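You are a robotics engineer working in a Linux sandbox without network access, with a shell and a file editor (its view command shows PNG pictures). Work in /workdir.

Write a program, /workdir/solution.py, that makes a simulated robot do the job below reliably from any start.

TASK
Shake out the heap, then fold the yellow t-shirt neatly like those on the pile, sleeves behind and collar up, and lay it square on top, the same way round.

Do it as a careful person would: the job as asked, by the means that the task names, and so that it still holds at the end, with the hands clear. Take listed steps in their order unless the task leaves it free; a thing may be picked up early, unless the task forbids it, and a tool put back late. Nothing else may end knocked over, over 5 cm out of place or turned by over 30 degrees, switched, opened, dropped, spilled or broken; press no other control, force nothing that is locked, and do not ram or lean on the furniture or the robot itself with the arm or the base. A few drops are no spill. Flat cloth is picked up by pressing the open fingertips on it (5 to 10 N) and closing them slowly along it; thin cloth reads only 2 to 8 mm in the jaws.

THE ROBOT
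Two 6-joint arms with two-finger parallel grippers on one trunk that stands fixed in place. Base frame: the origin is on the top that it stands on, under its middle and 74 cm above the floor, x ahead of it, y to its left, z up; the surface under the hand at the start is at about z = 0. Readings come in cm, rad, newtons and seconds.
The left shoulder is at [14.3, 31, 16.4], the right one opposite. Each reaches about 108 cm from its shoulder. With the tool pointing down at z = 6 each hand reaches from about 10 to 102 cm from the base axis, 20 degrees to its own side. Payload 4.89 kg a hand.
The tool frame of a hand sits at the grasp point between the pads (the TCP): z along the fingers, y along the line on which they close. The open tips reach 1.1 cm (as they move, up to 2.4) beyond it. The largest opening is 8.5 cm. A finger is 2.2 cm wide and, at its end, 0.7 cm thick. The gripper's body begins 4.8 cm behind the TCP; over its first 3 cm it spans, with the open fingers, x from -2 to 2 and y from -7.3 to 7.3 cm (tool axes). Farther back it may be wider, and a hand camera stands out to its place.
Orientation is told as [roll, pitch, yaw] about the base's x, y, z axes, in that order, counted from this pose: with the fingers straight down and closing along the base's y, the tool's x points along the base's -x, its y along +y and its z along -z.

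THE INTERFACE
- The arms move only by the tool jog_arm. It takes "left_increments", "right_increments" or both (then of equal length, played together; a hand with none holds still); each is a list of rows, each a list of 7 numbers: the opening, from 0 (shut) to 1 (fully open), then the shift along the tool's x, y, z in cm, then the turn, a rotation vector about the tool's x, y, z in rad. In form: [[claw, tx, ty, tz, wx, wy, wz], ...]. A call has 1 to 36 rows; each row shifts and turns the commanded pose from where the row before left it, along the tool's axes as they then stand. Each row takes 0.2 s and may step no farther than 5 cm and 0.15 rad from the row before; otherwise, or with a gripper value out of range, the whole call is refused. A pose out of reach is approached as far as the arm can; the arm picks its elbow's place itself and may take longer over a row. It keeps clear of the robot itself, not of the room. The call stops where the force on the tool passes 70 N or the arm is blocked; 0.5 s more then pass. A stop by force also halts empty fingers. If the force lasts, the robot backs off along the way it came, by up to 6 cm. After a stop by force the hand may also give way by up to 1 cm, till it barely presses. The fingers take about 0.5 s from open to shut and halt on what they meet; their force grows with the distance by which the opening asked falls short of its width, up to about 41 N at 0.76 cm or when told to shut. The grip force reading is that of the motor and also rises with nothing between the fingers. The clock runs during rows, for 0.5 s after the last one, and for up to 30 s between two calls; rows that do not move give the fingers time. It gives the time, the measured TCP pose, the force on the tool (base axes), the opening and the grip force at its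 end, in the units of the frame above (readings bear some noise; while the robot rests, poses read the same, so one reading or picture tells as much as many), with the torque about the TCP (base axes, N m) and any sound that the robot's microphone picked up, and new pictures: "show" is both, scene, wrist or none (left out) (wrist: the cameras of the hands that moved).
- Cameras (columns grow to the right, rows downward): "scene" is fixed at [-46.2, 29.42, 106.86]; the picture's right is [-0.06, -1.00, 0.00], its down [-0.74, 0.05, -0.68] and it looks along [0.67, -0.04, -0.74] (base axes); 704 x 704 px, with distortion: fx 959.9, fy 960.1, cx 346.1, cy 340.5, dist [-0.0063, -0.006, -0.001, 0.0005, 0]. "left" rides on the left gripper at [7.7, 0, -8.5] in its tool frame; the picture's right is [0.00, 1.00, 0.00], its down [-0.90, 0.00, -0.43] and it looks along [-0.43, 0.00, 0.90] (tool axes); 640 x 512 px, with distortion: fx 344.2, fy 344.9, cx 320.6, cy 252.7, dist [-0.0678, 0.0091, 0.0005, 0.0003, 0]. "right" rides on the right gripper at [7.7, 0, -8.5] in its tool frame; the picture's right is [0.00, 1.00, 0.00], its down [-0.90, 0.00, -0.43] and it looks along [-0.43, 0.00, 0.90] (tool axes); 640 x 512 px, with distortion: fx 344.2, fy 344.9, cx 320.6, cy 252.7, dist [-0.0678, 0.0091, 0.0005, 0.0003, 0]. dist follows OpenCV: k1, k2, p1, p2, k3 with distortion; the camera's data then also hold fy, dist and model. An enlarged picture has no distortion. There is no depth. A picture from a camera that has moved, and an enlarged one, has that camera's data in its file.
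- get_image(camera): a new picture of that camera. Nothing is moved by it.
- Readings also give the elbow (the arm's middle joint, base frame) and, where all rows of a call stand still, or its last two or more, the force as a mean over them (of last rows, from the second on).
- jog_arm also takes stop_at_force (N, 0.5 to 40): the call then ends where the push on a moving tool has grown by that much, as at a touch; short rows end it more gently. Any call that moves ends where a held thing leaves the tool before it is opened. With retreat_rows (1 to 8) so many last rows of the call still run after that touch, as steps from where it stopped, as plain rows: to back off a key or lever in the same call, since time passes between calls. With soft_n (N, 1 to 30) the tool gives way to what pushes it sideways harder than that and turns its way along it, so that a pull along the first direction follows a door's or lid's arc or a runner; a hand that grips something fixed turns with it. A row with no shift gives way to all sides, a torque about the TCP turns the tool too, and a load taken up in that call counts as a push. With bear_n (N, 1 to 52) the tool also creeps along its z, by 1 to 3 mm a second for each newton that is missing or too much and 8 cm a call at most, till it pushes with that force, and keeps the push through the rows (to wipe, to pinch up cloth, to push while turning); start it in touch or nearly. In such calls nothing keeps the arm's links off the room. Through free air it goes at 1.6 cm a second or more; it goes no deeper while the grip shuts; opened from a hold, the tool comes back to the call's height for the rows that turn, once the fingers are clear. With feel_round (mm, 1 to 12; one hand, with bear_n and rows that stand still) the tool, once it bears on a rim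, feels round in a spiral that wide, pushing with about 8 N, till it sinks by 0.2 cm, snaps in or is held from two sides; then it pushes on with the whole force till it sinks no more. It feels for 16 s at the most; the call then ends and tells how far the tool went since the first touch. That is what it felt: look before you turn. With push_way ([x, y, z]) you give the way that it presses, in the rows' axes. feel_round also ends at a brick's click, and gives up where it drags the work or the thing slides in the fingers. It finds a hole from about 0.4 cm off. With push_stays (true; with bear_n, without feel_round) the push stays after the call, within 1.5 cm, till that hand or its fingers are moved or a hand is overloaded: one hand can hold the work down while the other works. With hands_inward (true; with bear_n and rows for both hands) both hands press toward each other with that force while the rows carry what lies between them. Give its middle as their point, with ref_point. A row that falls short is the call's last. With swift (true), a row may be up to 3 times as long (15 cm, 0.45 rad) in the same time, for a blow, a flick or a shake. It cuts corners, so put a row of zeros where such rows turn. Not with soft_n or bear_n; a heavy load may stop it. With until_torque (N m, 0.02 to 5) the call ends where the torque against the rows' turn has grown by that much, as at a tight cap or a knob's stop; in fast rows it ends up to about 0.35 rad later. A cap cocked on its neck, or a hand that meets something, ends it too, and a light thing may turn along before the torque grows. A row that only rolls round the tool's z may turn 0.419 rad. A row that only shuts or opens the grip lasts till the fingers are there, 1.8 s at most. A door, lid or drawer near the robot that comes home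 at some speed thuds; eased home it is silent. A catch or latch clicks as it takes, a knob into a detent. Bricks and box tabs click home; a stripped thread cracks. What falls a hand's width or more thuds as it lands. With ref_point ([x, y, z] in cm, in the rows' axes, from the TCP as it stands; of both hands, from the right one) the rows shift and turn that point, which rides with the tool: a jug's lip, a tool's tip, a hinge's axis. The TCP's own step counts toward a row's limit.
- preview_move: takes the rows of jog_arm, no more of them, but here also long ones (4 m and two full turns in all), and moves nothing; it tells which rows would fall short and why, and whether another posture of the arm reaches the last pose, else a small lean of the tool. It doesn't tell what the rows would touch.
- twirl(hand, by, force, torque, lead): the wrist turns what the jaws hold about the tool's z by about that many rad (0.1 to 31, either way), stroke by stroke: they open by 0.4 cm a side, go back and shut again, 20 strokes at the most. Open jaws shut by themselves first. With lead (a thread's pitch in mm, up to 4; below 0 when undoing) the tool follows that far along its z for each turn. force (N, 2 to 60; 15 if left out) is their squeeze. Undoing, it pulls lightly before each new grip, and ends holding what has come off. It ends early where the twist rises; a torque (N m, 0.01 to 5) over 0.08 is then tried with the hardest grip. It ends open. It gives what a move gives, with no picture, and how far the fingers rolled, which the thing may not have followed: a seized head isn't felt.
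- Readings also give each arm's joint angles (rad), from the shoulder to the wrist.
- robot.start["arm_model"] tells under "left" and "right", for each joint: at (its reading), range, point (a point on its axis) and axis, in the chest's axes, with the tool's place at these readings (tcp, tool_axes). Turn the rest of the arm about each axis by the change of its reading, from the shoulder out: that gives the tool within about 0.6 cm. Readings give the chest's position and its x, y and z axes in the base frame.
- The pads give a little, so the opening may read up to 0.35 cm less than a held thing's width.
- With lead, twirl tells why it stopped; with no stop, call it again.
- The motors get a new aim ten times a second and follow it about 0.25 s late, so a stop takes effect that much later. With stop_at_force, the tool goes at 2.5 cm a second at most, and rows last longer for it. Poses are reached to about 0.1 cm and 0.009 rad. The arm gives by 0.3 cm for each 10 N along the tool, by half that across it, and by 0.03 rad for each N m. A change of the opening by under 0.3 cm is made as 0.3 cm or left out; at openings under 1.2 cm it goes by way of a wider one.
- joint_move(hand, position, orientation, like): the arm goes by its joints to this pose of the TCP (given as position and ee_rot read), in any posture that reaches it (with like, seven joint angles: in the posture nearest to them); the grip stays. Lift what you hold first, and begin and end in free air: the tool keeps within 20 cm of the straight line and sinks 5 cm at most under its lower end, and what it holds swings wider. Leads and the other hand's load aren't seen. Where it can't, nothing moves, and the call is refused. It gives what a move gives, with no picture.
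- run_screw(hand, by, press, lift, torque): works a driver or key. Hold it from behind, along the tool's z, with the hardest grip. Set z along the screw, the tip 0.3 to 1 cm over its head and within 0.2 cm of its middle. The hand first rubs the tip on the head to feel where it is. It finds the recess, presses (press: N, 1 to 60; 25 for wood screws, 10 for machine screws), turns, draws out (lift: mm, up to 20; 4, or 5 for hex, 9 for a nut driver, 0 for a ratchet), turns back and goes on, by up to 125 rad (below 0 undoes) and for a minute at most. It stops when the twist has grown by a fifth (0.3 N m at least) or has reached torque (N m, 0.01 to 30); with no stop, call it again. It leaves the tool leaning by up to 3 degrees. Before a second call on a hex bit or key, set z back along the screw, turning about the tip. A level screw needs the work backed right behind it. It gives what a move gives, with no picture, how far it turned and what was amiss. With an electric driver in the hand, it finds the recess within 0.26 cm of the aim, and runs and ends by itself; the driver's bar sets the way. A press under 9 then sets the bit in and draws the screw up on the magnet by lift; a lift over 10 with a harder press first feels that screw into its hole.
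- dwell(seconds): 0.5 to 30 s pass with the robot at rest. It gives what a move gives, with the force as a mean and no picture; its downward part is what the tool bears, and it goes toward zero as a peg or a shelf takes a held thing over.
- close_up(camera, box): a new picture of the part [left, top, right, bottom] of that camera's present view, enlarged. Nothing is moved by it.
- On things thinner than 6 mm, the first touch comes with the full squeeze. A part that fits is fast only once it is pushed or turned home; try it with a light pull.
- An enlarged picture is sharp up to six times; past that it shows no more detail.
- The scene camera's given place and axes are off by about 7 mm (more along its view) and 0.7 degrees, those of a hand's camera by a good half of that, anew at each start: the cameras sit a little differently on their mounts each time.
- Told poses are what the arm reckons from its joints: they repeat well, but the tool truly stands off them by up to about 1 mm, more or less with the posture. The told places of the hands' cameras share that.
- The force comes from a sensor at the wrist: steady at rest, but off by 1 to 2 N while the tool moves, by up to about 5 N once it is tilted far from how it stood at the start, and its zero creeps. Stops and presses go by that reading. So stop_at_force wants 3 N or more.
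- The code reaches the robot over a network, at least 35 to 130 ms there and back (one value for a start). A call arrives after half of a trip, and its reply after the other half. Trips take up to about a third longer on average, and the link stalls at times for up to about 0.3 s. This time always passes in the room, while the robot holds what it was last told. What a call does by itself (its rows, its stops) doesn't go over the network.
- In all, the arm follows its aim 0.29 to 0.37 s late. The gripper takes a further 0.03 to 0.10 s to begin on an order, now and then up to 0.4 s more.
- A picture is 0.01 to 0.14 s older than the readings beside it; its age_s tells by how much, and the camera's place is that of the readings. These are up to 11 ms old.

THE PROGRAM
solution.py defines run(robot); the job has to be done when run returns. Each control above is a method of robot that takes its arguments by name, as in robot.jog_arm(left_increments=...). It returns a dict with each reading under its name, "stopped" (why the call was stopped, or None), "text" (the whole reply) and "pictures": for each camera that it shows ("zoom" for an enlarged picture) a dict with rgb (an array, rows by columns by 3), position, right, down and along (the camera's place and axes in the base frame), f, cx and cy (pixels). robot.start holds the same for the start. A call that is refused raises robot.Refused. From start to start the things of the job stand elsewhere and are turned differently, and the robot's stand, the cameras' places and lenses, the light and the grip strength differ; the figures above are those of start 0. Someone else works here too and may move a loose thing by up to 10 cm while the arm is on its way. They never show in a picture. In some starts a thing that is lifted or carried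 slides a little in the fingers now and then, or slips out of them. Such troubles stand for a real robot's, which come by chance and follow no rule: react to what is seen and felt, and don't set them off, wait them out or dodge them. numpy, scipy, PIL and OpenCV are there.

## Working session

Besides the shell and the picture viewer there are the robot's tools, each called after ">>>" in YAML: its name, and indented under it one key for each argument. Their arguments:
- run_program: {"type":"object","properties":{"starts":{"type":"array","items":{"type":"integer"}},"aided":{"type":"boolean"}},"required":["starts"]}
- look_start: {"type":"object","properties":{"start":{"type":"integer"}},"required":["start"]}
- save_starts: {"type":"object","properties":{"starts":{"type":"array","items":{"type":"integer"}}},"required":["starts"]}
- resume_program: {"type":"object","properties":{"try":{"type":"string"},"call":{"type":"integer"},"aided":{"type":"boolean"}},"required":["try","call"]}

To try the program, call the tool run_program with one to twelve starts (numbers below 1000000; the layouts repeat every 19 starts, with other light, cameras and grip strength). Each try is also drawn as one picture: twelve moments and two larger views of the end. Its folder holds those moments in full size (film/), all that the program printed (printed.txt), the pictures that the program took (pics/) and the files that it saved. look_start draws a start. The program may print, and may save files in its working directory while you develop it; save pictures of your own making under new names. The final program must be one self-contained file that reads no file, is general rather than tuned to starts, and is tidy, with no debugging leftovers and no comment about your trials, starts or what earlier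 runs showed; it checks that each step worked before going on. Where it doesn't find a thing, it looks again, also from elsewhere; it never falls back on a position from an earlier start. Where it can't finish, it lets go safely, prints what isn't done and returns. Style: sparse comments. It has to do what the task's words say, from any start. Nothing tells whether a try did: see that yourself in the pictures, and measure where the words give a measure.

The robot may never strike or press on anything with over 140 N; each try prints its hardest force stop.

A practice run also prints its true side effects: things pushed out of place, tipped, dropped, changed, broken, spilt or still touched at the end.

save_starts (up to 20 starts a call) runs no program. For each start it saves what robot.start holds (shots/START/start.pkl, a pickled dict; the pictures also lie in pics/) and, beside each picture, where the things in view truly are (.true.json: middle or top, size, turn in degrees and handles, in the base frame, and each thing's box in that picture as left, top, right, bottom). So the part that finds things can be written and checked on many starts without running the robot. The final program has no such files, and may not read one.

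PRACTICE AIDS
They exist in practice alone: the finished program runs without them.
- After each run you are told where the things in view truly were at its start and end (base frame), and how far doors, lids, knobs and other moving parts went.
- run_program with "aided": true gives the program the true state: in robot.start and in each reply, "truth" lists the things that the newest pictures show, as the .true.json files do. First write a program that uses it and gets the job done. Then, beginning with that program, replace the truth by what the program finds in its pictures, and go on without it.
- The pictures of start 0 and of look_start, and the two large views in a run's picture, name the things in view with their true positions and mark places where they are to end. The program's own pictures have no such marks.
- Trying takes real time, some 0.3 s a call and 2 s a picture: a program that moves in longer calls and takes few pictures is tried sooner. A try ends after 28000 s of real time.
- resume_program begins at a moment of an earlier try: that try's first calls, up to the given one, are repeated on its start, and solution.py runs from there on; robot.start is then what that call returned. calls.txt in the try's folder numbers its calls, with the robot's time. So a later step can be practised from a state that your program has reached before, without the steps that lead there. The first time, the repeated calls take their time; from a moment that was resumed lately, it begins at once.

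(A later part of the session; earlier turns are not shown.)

```bash
cd /workdir; wc -l src/*.py solution.py; cat src/c_job.py
```

```text
   388 src/a_motion.py
   324 src/a_motion_old.py
   332 src/b_see.py
    75 src/b_see_old.py
   113 src/base.py
   656 src/c_job.py
    57 src/dbg.py
    50 src/dbg_old.py
    14 src/e1.py
    69 src/e10.py
    74 src/e11.py
    75 src/e12.py
    63 src/e13.py
    73 src/e14.py
   116 src/e15.py
    24 src/e2.py
    39 src/e3.py
    68 src/e4.py
    20 src/e5.py
    23 src/e6.py
    52 src/e7.py
    20 src/e8.py
    35 src/e9.py
    29 src/ex.py
    47 src/ex2.py
    17 src/x0.py
    36 src/x1.py
    13 src/x2.py
    44 src/x3.py
    23 src/x4.py
  1433 solution.py
  4402 total


# ---------------------------------------------------------------- the job

SIDE = {"left": 1, "right": -1}
FORCE = {77: "end", 80: "end", 83: "end", 78: -1, 81: 1, 85: "hem"}  #dbg
def forced(tag):  #dbg
    import os; n = os.getcwd().split("start")[-1]; return n.isdigit() and FORCE.get(int(n)) == tag and FORCE.pop(int(n))  #dbg
HALF_SPAN = 7.2  # half the distance between the hands on the folded shirt
PARK = {"left": (vec(32, 32, 58), tool(-20, 5), 0.5), "right": (vec(38, -22, 38), tool(10, -5), 0.5)}


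class Grip:
    """A pinch from above: where, with which tool axes, how it sweeps inward while it shuts, and how high the cloth and its support are."""

    def __init__(self, centre, axes, inward, sweep=0.0, height=0.7, floor=0.0):
        self.centre, self.axes, self.inward, self.sweep, self.height, self.floor = centre, axes, inward, sweep, height, floor

    def over(self):
        return at(self.centre, self.height + 1) - 11 * self.axes[:, 2], self.axes, 0.5

    def down(self, opening=4.2):
        rise = self.height + 0.2 + 1.1 * abs(self.axes[2, 0]) + opening / 2 * abs(self.axes[2, 1])
        return at(self.centre, rise) - tip_reach(opening) * self.axes[:, 2], self.axes, opening / FULL_OPENING

    def way(self):
        low = tips(at(self.centre, self.floor + 0.3), self.axes, 0.5)
        return [self.over(), blend(self.over(), low, 0.6), low]


def over_fold(frame, s, lean=12):
    """Axes of a tool that closes along the frame, with its camera on the outer side."""
    return tool(heading(frame.axis) - 90 * s, lean)


def closing_along(way, slack=(0, -20, 20), leans=(0, -15, 15, -30, 30, -42, 42)):
    """Cost and axes of tools that close about along a level direction."""
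    yaws = [(abs(off), wrap(heading(way) + off + flip)) for off in slack for flip in (-90, 90)]
    return [(off / 30 + abs(lean) / 25 + abs(yaw) / 300, tool(yaw, lean)) for off, yaw in yaws for lean in leans]


class Job:
    def __init__(self, robot):
        self.hands = Hands(robot)
        self.lane, self.laid = 19.0, np.zeros((2, 2))

    # ------------------------------------------------------------ looking

    def view(self, hand, z=0.6):
        return Plan(self.hands.picture(hand), z, self.hands.walls)

    def withdraw(self):
        H = self.hands
        if any(H.claw[h] < 0.25 for h in HANDS):
            H.play({h: [(*H.pose(h)[:2], max(0.35, H.claw[h]))] for h in HANDS})
        low = [h for h in HANDS if H.position(h)[2] < 11]
        if low:
            H.play(H.trace({h: [(H.position(h) - 4 * H.axes(h)[:, 2] + 2 * UP,), (H.position(h) - 7 * H.axes(h)[:, 2] + 5 * UP,)] for h in low}))

    def look(self, z=0.6):
        """The shirt from above, with both hands out of the way."""
        H = self.hands
        self.withdraw()
        shirt = None
        for hand, x, y, lean in (("left", 42, self.lane - 1, -14), ("left", 40, 34, -20), ("right", 42, -14, -20), ("left", 42, 12, -30)):
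            H.travel({hand: (vec(x, y, 50), tool(0, lean), 1.0), OTHER[hand]: PARK[OTHER[hand]]})
            shirt = self.view(hand, z).cloth() or shirt
            if shirt and shirt.whole:
                break
        if not shirt:
            raise Trouble("the yellow shirt is not to be seen")
        keep(H, shirt, "look")  #dbg
        if H.pile and self.pile_moved(shirt.plan):
            self.find_pile()
        return shirt

    def pile_moved(self, plan):
        pile = self.hands.pile
        top = plan.coloured()
        return top and np.mean(pile.outside(np.c_[plan.raised(top.points, pile.shape.plan.z), np.zeros(len(top.points))]) > 2) > 0.05

    def aim(self, hands, target, height, offsets=((0, 0), (6, 0), (6, 6), (11, 0), (11, 8))):
        """Puts a hand's camera about above a place, with the fingers out of the picture's middle; tells which hand."""
        H, found = self.hands, []
        for hand in hands:
            options = []
            for offset in offsets:
                for yaw in (0, 30, -30, 60, -60, 90, -90):
                    for lean in (-12, -24):
                        R = tool(yaw, lean)
                        p = at(target + offset, height) - R @ vec(7.7, 0, -8.5)
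                        options.append((np.linalg.norm(offset) / 4 + abs(yaw) / 90 + abs(lean + 12) / 30, [(p, R, 1.0)]))
            ways, room = H.choose({hand: options}, 3)
            found.append((room, hand, ways[hand][0]))
            if room > 2:
                break
        _, hand, pose = max(found, key=lambda f: f[0])
        H.travel({hand: pose})
        return hand

    def pile_top(self, near):
        """The top shirt of the pile, seen from right above."""
        H = self.hands
        z = H.pile.shape.plan.z if H.pile else 6.0
        for _ in range(3):
            self.aim(["right"], near, 44 + z)
            top = self.view("right", z).coloured()
            if not top:
                return None
            near = top.middle
            if top.whole and np.linalg.norm(near - top.plan.eye[:2]) < 15:
                break
        return top

    def find_pile(self, near=None):
        H = self.hands
        near = H.pile.frame.origin if H.pile else near
        for place in ([] if near is None else [near]) + [vec(24, -22), vec(36, -34), vec(36, -4)]:
            top = self.pile_top(place)
            if top:
                break
        else:
            raise Trouble("the pile is not to be seen")
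        if not H.pile:
            H.travel({"right": (H.position("right") + vec(6, 17, 0), H.axes("right"), 1.0)})
            aside = self.view("right", top.plan.z).coloured()
            if not aside or np.linalg.norm(aside.middle - top.middle) > 5:
                raise Trouble("the pile is not to be seen from two sides")
            top = Plan(top.plan.picture, height_of(top, aside), H.walls).coloured() or top
        H.pile = Pile(top)
        keep(H, top, "pile")  #dbg
        print("pile", H.pile.frame.origin.round(1), round(heading(H.pile.frame.axis), 1), np.round([H.pile.length, H.pile.width, H.pile.top], 1))  #dbg
        self.lane = float(np.clip(self.pile_edge(19, 31) + 26, 18.5, max(18.5, min(24, H.walls[1] - 35.5))))

    def pile_edge(self, near, far):
        """How far to the left the pile reaches between two values of x."""
        outline = self.hands.pile.shape.outline
        return outline[(outline[:, 0] > near) & (outline[:, 0] < far), 1].max(initial=-30)

    def survey(self):
        H = self.hands
        H.travel({"left": (vec(42, 20, 54), tool(0, -12), 1.0), "right": PARK["right"]})
        picture = H.picture("left")
        H.walls = Plan(picture, 0, H.walls).walls()
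        print("walls", H.walls.round(1))  #dbg
        plan = Plan(picture, 5, H.walls)
        heap, pile = plan.cloth(), plan.coloured()
        self.find_pile(pile and pile.middle)
        return heap or self.look(5)

    # ------------------------------------------------------------ gripping

    def plan(self, options, enough=2.0, others=()):
        """Of each hand's (cost, way, grip) options the best, as ways and grips; where that is tight, other sets are tried."""
        best = None
        for choices in chain([options], others):
            ways, room = self.hands.choose(choices, enough)
            if not best or room > best[0] + 0.3:
                best = room, ways, {h: next(o[2] for o in choices[h] if o[1] is ways[h]) for h in choices}
            if room > 0.3:
                break
        if best[0] < -0.3:
            raise Trouble("the arms cannot reach there")
        return best[1:]

    def pinch(self, grips, opening=4.2, force=8, lead=1):
        """Presses the open fingertips on the cloth and shuts them slowly, `lead` rows behind the sweep; a miss is tried again farther in."""
        H = self.hands
        H.travel({h: grip.over() for h, grip in grips.items()})
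        for _ in range(3):
            H.go({h: [grip.down(opening)] for h, grip in grips.items()}, 3.5)
            shut = np.r_[np.zeros(4), np.linspace(0, 1, 7)[1:], 1, 1]
            rows = {h: [(H.position(h) + 0.06 * (i % 2) * H.axes(h)[:, 0] + at(grip.inward, 0) * grip.sweep * swept, H.axes(h), (1 - k) * opening / FULL_OPENING)
                        for i, (k, swept) in enumerate(zip(shut, np.r_[shut[lead:], np.ones(lead)]))] for h, grip in grips.items()}
            if not H.play(rows, bear_n=force):
                H.play({h: [H.pose(h)[:2] + (0,)] for h in grips})
            note(H, "pinched")  #dbg
            grips = {h: Grip(g.centre + 0.6 * g.inward, g.axes, g.inward, 0.6 * g.sweep, g.height) for h, g in grips.items() if H.width(h) < 0.15}
            if not grips:
                return
            H.go({h: [(H.position(h) - 2 * H.axes(h)[:, 2], None, 0.5)] for h in grips})
            opening += 0.4
        raise Trouble("the fingers did not catch the cloth")

    def carry(self, ways, step=3.5):
        """Goes along the ways from where the hands are shut in them, and pauses where they open."""
        shut = [i for i, pose in enumerate(next(iter(ways.values()))) if pose[2] == 0]
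        first, last = shut[0], shut[-1] + 1
        self.hands.go({h: way[first:last] for h, way in ways.items()}, step)
        note(self.hands, "carried")  #dbg
        self.hands.go({h: [way[last], (None,), *way[last + 1:]] for h, way in ways.items()}, 3)

    def shake(self, hands, depth):
        H = self.hands
        H.play({h: [(H.position(h) - depth * k * UP, H.axes(h), 0) for k in (1, 0, 1, 0, 0)] for h in hands}, swift=True)

    def take_heap(self, heap):
        """Takes the heap by its top, or presses on it and pinches if it is low; tells with which hand."""
        H = self.hands
        for _ in range(4):
            middle = heap.middle
            floor = H.pile.top * (H.pile.outside(at(middle, 0)) < 2)
            tools = [(lean / 25 + abs(yaw - 20) / 60, tipped(tool(yaw), direction(way), lean))
                     for yaw, (lean, way) in product((20, 50, -10, -40), [(0, 0), *product((12, 24, 36), range(0, 360, 45))])]
            options = [(cost, [(at(middle, floor + 9.5) - k * R[:, 2], R, 0.7) for k in (9, 0)], None) for cost, R in tools]
            for hand in HANDS[::1 if middle[1] > 0 else -1]:
                H.travel({OTHER[hand]: PARK[OTHER[hand]]})
                ways, room = H.choose({hand: options})
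                if room > 0.3:
                    break
            way = ways[hand]
            H.travel({hand: (way[0][0] + 8 * UP, way[0][1], 1.0)})
            seen = self.view(hand, 5).cloth()
            keep(H, seen, "heap")  #dbg
            if seen and np.linalg.norm(seen.middle - middle) < 5:
                H.go({hand: way})
                H.play({hand: [(*H.pose(hand)[:2], 0)]})
                note(H, "top")  #dbg
                if not H.holds(hand):
                    grips = [(cost, Grip(middle, R, vec(0, 0), height=floor + 4, floor=floor)) for cost, R in tools]
                    self.pinch(self.plan({hand: [(cost, grip.way(), grip) for cost, grip in grips]})[1], force=6)
                return hand
            heap = self.look(5)
        raise Trouble("the heap does not stay where it was seen")

    def corner_options(self, hand, shirt, corner, extra=0.0):
        inward = shirt.inward(corner, 5)
        tools = closing_along(perp(inward), (0, -25, 25, -50, 50, 75, -75), (0, -20, 20, -35, 35))
        grips = [(cost + extra, Grip(corner + 2.5 * inward, R, inward, height=1.0)) for cost, R in tools]
        return [(cost, grip.way() + [(vec(45, 20 * SIDE[hand], 35), *self.hoist(hand)[0][1:])], grip) for cost, grip in grips]

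    def take_corner(self, hand, shirt, merit):
        """Pinches a corner of the outline that has a high merit and is within reach; tells where."""
        merit = merit + 1.5 * np.minimum(shirt.sharpness(10), 1.3)
        peaks = np.flatnonzero(merit == ndimage.maximum_filter1d(merit, 33, mode="wrap"))
        options = [o for i in peaks[np.argsort(-merit[peaks])][:3]
                   for o in self.corner_options(hand, shirt, shirt.outline[i], 1.5 * (merit.max() - merit[i]))]
        grips = self.plan({hand: options})[1]
        self.pinch(grips, 4.5)
        return grips[hand].centre

    def take_pair(self, shirt):
        """Pinches two corners far apart, but not the two that the shirt was last laid by; tells whether there were such."""
        pairs = [np.array(pair) for pair in permutations(shirt.corners(), 2) if pair[0][1] > pair[1][1] + 10]
        spans = [np.linalg.norm(pair[0] - pair[1]) * (np.linalg.norm(pair - self.laid, axis=1).max() > 8) for pair in pairs]
        wide = [pairs[i] for i in np.argsort(spans)[::-1][:4] if spans[i] > max(42, max(spans) - 5)]
        print("    pairs", [(p.round(1).tolist(), np.linalg.norm(p[0] - p[1]).round(1)) for p in wide])  #dbg
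        options = ({h: self.corner_options(h, shirt, corner) for h, corner in zip(HANDS, pair)} for pair in wide)
        try:
            grips = self.plan(next(options), others=options)[1]
        except (Trouble, StopIteration):
            return False
        self.pinch(grips, 4.5)
        return True

    # ------------------------------------------------------------ shaking out

    @staticmethod
    def hoist(hand):
        return [(vec(45, 5, 35), tool(-30 * SIDE[hand], 10), 0), (vec(47, 3, 66), tool(-50 * SIDE[hand], 45), 0)]

    def pass_on(self, holder, taker, short=False):
        """Hangs the shirt up, shakes it and lays it in a line; the taker pinches the far end. Tells the line's length."""
        H, s, free = self.hands, SIDE[taker], OTHER[holder]
        ways = {holder: [(None,), H.backed(holder, 14)] + self.hoist(holder)}
        if H.claw[free] == 0:
            ways[free] = [(H.position(free) - 6 * H.axes(free)[:, 2], None, 0.6), blend(H.pose(free), PARK[free], 0.7), PARK[free]]
        H.go(ways)
        self.shake([holder], 12)
        high, low = tool(-55 * SIDE[holder], 45), tool(-20 * SIDE[holder])
        if s < 0:
            way = [(vec(49, -11, 55), high), (vec(47, 37, 3.5), low)]
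        elif short:
            way = [(vec(45, 18, 50), high), (vec(45, 14, 36), turned(high, low, 0.3)), (vec(51, -16, 3.5), low)]
        else:
            way = [(vec(44, 24, 55), high), (vec(52, -24, 3.5), low)]
        H.go({holder: way})
        note(H, "laid")  #dbg
        held = H.position(holder)[:2]
        if holder == taker:
            self.withdraw()
        H.travel({taker: (vec(50, 6 + 14 * s, 42), tool(0, -15), 1.0)})
< truncated lines 316-441 >
...   self.shake_out("left")
            shirt = self.look()
        raise Trouble("the shirt would not lie flat")

    # ------------------------------------------------------------ folding

    @staticmethod
    def turning(crease, s, edges, sleeve):
        """Options for taking the shirt's side at one of the (cost, place) edges and turning it over the crease."""
        out, options = s * crease.side, []
        tools = [(cost, R, 2.1) for cost, R in closing_along(out, (0, -20, 20, -40, 40), (0, -15, 15, -30, 30) if sleeve else (0, 15, 21, 27))]
        if sleeve:
            tools += [(cost + 3, R, 0.0) for cost, R in closing_along(crease.axis, (0,), (0, -20, 20))]
        low = (2.3 if sleeve else 1.6) + 0.8 * (s > 0)
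        for (cost, R, sweep), (extra, edge) in product(tools, edges):
            grip = Grip(edge - (1.0 if sweep else 2.2) * out, R, -out, sweep, 1.2 if sleeve else 0.7)
            r = (grip.centre - crease.origin) @ out - sweep
            pivot = grip.centre - (sweep + r) * out
            r = max(r, 3.5)
            arc = [(r * u, 1.2 + r * z) for u, z in ((0.87, 0.42), (0.5, 0.8), (0, 1), (-0.38, 0.87), (-0.77, 0.5))]
            arc += [(-r - 0.3, low + 0.5), (-r, low)]
            for share in (1, 0.5, 0):
                way = [tips(at(pivot + u * out, z), tipped(R, out, share * roll)) for (u, z), roll in zip(arc, (-5, 0, 8, 16, 24, 32, 35))]
                # The opened fingers brush on, which lays the gripped edge flat.
                way += [tips(at(pivot - (r + u) * out, low + z), way[-1][1], 0.3) for u, z in ((0, 0), (3, 0.5), (4, 8))]
                options.append((cost + (1 - share) * (1 if sleeve else 3) + extra, grip.way() + way, grip))
        return options

    def fold_side(self, shirt, frame, s):
        """Turns one side with its sleeve over; gives the crease. That runs inward, since the hem half widens again when it hangs."""
        H = self.hands
        a, b = frame.local(shirt.outline).T
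        b = s * b
        end = min(np.median(a[(a > 35) & (np.abs(b) < 9)]) - 2.5, (H.walls[0] - 7.5 - frame.place((0, s * HEM[1]))[0]) / frame.axis[0])
        spots = [np.argmax(np.where(np.abs(a - station) < 1, b, -99)) for station in (10, 12.5, 15, 17.5)]
        # A sleeve that is turned far under would reach out beyond a wide crease.
        line = H.pile.width / 2 - np.clip(19.3 - b[spots[1]], 0.4, 1.1)
        top, bottom = frame.place([(12.5, s * line), (44, s * (H.pile.width / 2 - 2.6))])
        crease = Frame(top, bottom - top)
        cuff = [(0.3 * abs(a[i] - 12.5) + 0.3 * (b.max() - b[i]), shirt.outline[i]) for i in spots]
        sleeve = self.turning(crease, s, cuff, True)
        hem = self.turning(crease, s, [(0, frame.place((end, s * b[np.abs(a - end) < 1].max())))], False)
        ways, grips = self.plan({"left": sleeve, "right": hem}, 1.3, [{"left": hem, "right": sleeve}, {"left": sleeve}])
        print("    line", round(line, 1), "sleeve", b[spots].round(1))  #dbg
        for h in ways: print("   ", h, grips[h].centre.round(1), euler(grips[h].axes), euler(ways[h][-1][1]))  #dbg
        self.pinch(grips)
        self.carry(ways)
        return crease

    def tuck_in(self, tip, out, excess):
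        """Takes a sleeve's tip by its top layer and moves it onto the folded side."""
        options = []
        for cost, R in closing_along(perp(out), (0, -20, 20), (0, -20, 20, -35, 35)):
            grip = Grip(tip - 4 * out, R, -out, height=2.5)
            way = [tips(at(grip.centre - u * out, z), R, claw) for u, z, claw in
                   ((1, 5, 0), (excess + 3.5, 5, 0), (excess + 4, 3.5, 0), (excess + 4, 3.5, 0.3), (excess + 5, 10, 0.3))]
            options.append((cost, grip.way() + way, grip))
        ways, grips = self.plan({"left": options}, 1.3)
        self.pinch(grips, 3.4, 5)
        self.carry(ways)

    def fold_sides(self, shirt, frame):
        stations = np.arange(-6, 32)
        for s in (-1, 1):
            outline = frame.local(shirt.outline[::4])
            fixed = outline[(np.abs(outline[:, 1]) < 6) & (outline[:, 0] < 5) | (s * outline[:, 1] < -6) & (outline[:, 0] < 43)]
            crease = self.fold_side(shirt, frame, s)
            for tucked in (False, True):
                shirt = self.look(1.3)
                edge = s * flanks(shirt, crease, stations)[s > 0]
                bulge = (edge - np.median(edge[(stations > 8) & (stations < 20)]))[stations < 10]
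                print("    side", s, "edge", edge[::3].round(1), "bulge", bulge.max().round(1), "hem", frame.local(shirt.outline)[:, 0].max().round(1), frame.origin.round(1), round(heading(frame.axis), 1))  #dbg
                if edge.min() < -3.5 or np.median(edge) > 1.8 or edge.max() > (2.0 if tucked else 4.5):
                    raise Trouble("a side did not fold over neatly")
                if tucked or bulge.max() < 1.4:
                    break
                i = np.argmax(bulge)
                self.tuck_in(crease.place((stations[i], s * edge[i])), s * crease.side, bulge[i])
            frame = shirt.fit(frame, fixed)
            if forced(s): raise Trouble("forced")  #dbg
        return shirt, frame

    def fold_up(self, shirt, frame):
        """Carries the hem over towards the collar."""
        H = self.hands
        a, b = frame.local(shirt.points).T
        hem = min(np.percentile(a[np.abs(b - 5 * s) < 2], 99) for s in (1, -1))
        station = min(hem - 1.7, (H.walls[0] - 6.3 - frame.origin[0]) / frame.axis[0])
        edges = flanks(shirt, frame, [station])
        options = {}
        for h, s in SIDE.items():
            # The tool is rolled so that its outer finger runs on the table and scoops up all layers.
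            centre = frame.place((station, edges[s > 0][0] - 0.7 * s))
            grips = [(abs(off) / 20 + lean / 30 + abs(roll - 22) / 6,
                      Grip(centre, tipped(tool(heading(frame.axis) + off, lean), -s * frame.side, roll), -s * frame.side, 0.9, 0.8))
                     for off, lean, roll in product((0, 15, -15), (20, 27, 34), (10, 16, 22, 27))]
            options[h] = [(cost, grip.way() + [tips(at(centre + grip.sweep * grip.inward, 0.5), grip.axes)], grip) for cost, grip in grips]
        grips = self.plan(options)[1]
        for h in grips: print("   ", h, grips[h].centre.round(1), euler(grips[h].axes))  #dbg
        # The stiff layers take up some length in the fold and in a bend ahead of the fingers.
        travel = 2 * (station - H.pile.length - 4.6) + HEM[0] - hem
        held = {h: frame.local(grip.centre + grip.sweep * grip.inward) for h, grip in grips.items()}
        half = (held["left"][1] - held["right"][1]) / 2
        for h, s in SIDE.items():
            end = vec(held[h][0] - travel, s * half + b[(a > 5) & (a < 20)].mean())
            options[h] = []
            for off, lean, roll in product((0, 15, -15), (15, 0, -15, -30), (10, 18, 26)):
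                Q = tipped(tool(heading(frame.axis) + off, lean), -s * frame.side, roll)
                way = [tips(at(frame.place(held[h] + (end - held[h]) * (1 - np.cos(np.pi * u)) / 2), 1.5 + 3 * u + 0.3 * travel * np.sin(np.pi * u)),
                            turned(grips[h].axes, Q, u)) for u in np.linspace(0, 1, 7)[1:]]
                way += [tips(at(frame.place(end + (k, 0)), z), Q, 0.3) for k, z in ((0, 4.5), (0, 10), (4, 14))]
                options[h].append((abs(off) / 20 + (15 - lean) / 30 + roll / 30, way, None))
        ways = self.plan(options, 1.5)[0]
        print("    land", [euler(ways[h][-1][1]) for h in HANDS])  #dbg
        self.pinch(grips, force=10)
        self.carry(ways)
        packet = self.look(2.0)
        a, b = frame.local(packet.points).T
        print("    packet a", np.percentile(a, [0, 99.5]).round(1), "b", np.percentile(b, [1, 99]).round(1), "nose", [np.percentile(a[np.abs(b - 6.5 * s) < 1.5], 99).round(1) for s in (1, -1)], "hem", hem.round(1), "station", round(station, 1))  #dbg
        if abs(np.ptp(a) - H.pile.length + 1) > 4.5 or np.ptp(b) > H.pile.width + 2.5:
            raise Trouble("the hem did not fold up neatly")
        if forced("hem"): raise Trouble("forced")  #dbg
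        return packet

    # ------------------------------------------------------------ stacking

    def hanging_middle(self, length):
        """The b, in the pile's frame, midway between the lower corners of the packet that hangs from the hands."""
        H, edges = self.hands, []
        for h, s in SIDE.items():
            plan = self.view(h, H.position(h)[2] - length)
            a, b = np.moveaxis(H.pile.frame.local(plan.xy) - H.pile.frame.local(H.position(h)[:2]), -1, 0)
            seen = largest(plan.yellow() & (np.abs(a) < 7) & (np.abs(b) < 9))
            if not seen.any():
                raise Trouble("the shirt does not hang from the hands")
            edges.append(s * np.max(s * H.pile.frame.local(plan.xy[seen])[:, 1]))
            cv2.imwrite(f"hang{COUNT[0]}_{h}.png", plan.picture["rgb"][..., ::-1]); COUNT[0] += 1  #dbg
        print("    hang edges", np.round(edges, 1), "middle", np.mean(edges).round(1)); tell(H)  #dbg
        return np.mean(edges)

    def lift_packet(self, packet, frame):
        """Takes the packet by its fold; gives the b of its middle and its length."""
        H = self.hands
        a, b = frame.local(packet.points).T
        middle = np.percentile(b, [2, 98]).mean()
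        fold = {s: np.percentile(a[np.abs(b - middle - s * HALF_SPAN) < 1.5], 99) for s in (1, -1)}
        length, options = (fold[1] + fold[-1]) / 2, {}
        for h, s in SIDE.items():
            # The outer finger slides under the fold like a wedge, so that no layer is gathered up alone.
            centre, upright = frame.place((fold[s] - 0.3, middle + s * HALF_SPAN)), over_fold(frame, s)
            options[h] = []
            for tilt, lean in product((32, 26, 20, 12), (12, 4, 20)):
                grip = Grip(centre, tipped(over_fold(frame, s, lean), -frame.axis, tilt), -frame.axis, 1.0, 0.5)
                way = [tips(at(centre - k * frame.axis, z), turned(grip.axes, upright, u))
                       for k, z, u in ((4, 10, 0.3), (7, 20, 0.7), (4, H.pile.top + 24, 1))]
                options[h].append(((32 - tilt) / 5 + abs(lean - 12) / 12, grip.way() + way, grip))
        ways, grips = self.plan(options, 1.5)
        print("    wedge", [euler(grips[h].axes) for h in HANDS])  #dbg
        self.pinch(grips, force=7, lead=5)
        H.go({h: way[-3:] for h, way in ways.items()}, 3.5)
        return middle, length

    def stack(self, packet, frame):
        """Drapes the packet backwards over the pile, which turns its front up."""
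        H = self.hands
        self.find_pile()
        middle, length = self.lift_packet(packet, frame)
        pile, slant = H.pile, 0.0
        front, rear = pile.length / 2, 3.5 - length / 2

        def pose(s, a, z, R, claw=0):
            """With a slant the left hand draws that much harder. Cloth leaves the jaws straight, so a hand that points back stays short."""
            a, z = vec(a, z) + s * slant * unit(vec(a - front, z))
            return tips(at(pile.frame.place((a - 1.3 * R[:2, 2] @ pile.frame.axis, s * HALF_SPAN + middle / 2)), pile.top + z), R, claw)

        for _ in range(2):
            H.go({h: [pose(s, front + 6, 24, over_fold(pile.frame, s))] + [(None,)] * 4 for h, s in SIDE.items()}, 3.5)
            askew = self.hanging_middle(length) - middle / 2 - 0.5
            slant = float(np.clip(slant - askew * HALF_SPAN / length, -1.5, 1.5))
            if abs(askew) < 1:
                break
        print("    slant", round(slant, 2), "hands' middle", round(middle / 2, 1))  #dbg
        steps = ((front + 3.5, 20.5, 0.2), (front - 4.5, 17.5, 0.5), (-1.5, 12, 0.85), (rear + 2.5, 7, 1), (rear, 3.2, 1))
        options = {}
        for h, s in SIDE.items():
            options[h] = []
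            for twist, (lean, way) in product((0, -20, 20), [(0, 0), *product((18, 35, 50), range(-180, 180, 20))]):
                R = tipped(over_fold(pile.frame.moved(degrees=twist), s, 0), direction(way), lean)
                poses = [pose(s, a, z, turned(H.axes(h), R, u)) for a, z, u in steps]
                poses += [pose(s, rear + a, z, R, 0.3) for a, z in ((0, 3.2), (-1, 7.5), (1.5, 14))]
                options[h].append((abs(twist) / 25 + lean / 30, poses, None))
        ways = self.plan(options)[0]
        print("    place", [euler(ways[h][-1][1]) for h in HANDS])  #dbg
        self.carry(ways, 3)
        H.go({h: [(H.position(h) + vec(7, 7, 14), None, 1.0)] for h in HANDS})

    def check_stack(self):
        H, pile = self.hands, self.hands.pile
        H.travel({"left": PARK["left"]})
        shirt = self.view(self.aim(["right"], pile.frame.origin, pile.top + 45), pile.top + 1.5).cloth()
        if not shirt:
            raise Trouble("the shirt is not on the pile")
        keep(H, shirt, "end")  #dbg
        seen = np.percentile(pile.frame.local(shirt.outline), [1, 99], axis=0)
        off = seen - np.outer((-0.5, 0.5), (pile.length, pile.width))
        print("    edges off (rear, right / front, left)", off.round(1).tolist(), "fill", round(shirt.area / np.prod(seen[1] - seen[0]), 2), "print", len(shirt.blots) // 36)  #dbg
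        if np.abs(off).max() > 2.5 or np.abs(off[1] - off[0]).max() > 3 or shirt.area < 0.8 * np.prod(seen[1] - seen[0]):
            raise Trouble("the shirt does not lie square on the pile")
        if forced("end"): raise Trouble("forced")  #dbg

    # ------------------------------------------------------------ the whole job

    def let_go(self):
        """Lowers what is held to the table before the hands open."""
        H = self.hands
        high = [h for h in HANDS if H.holds(h) and H.position(h)[2] > 12]
        try:
            if high:
                H.go({h: [(vec(46, H.position(h)[1], H.position(h)[2]),), (vec(48, H.position(h)[1], 8),)] for h in high})
        except Trouble:
            pass
        self.withdraw()

    def attempt(self, keep_hold, anew):
        H = self.hands
        holders = [h for h in HANDS if H.holds(h)]
        if holders and keep_hold:
            self.shake_out(holders[0])
        else:
            self.let_go()
        shirt, frame = self.fold_sides(*self.spread(self.look() if H.pile else self.survey(), anew))
        self.stack(self.fold_up(shirt, frame), frame)
        self.check_stack()


def run(robot):
    job, reasons = Job(robot), [None, ""]
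    for _ in range(8):
        try:
            job.attempt("slipped" in reasons[-1], reasons[-1] == reasons[-2])
            print("The yellow shirt lies folded on the pile.")
            return
        except (Trouble, robot.Refused) as trouble:
            reasons.append(str(trouble))
            print("Trying again:", trouble)
            note(job.hands, "trouble")  #dbg
            if job.hands.now["time_s"] > 300: break  #dbg
    print("Not done: the shirt is not folded on the pile, because", reasons[-1])
    job.let_go()
```

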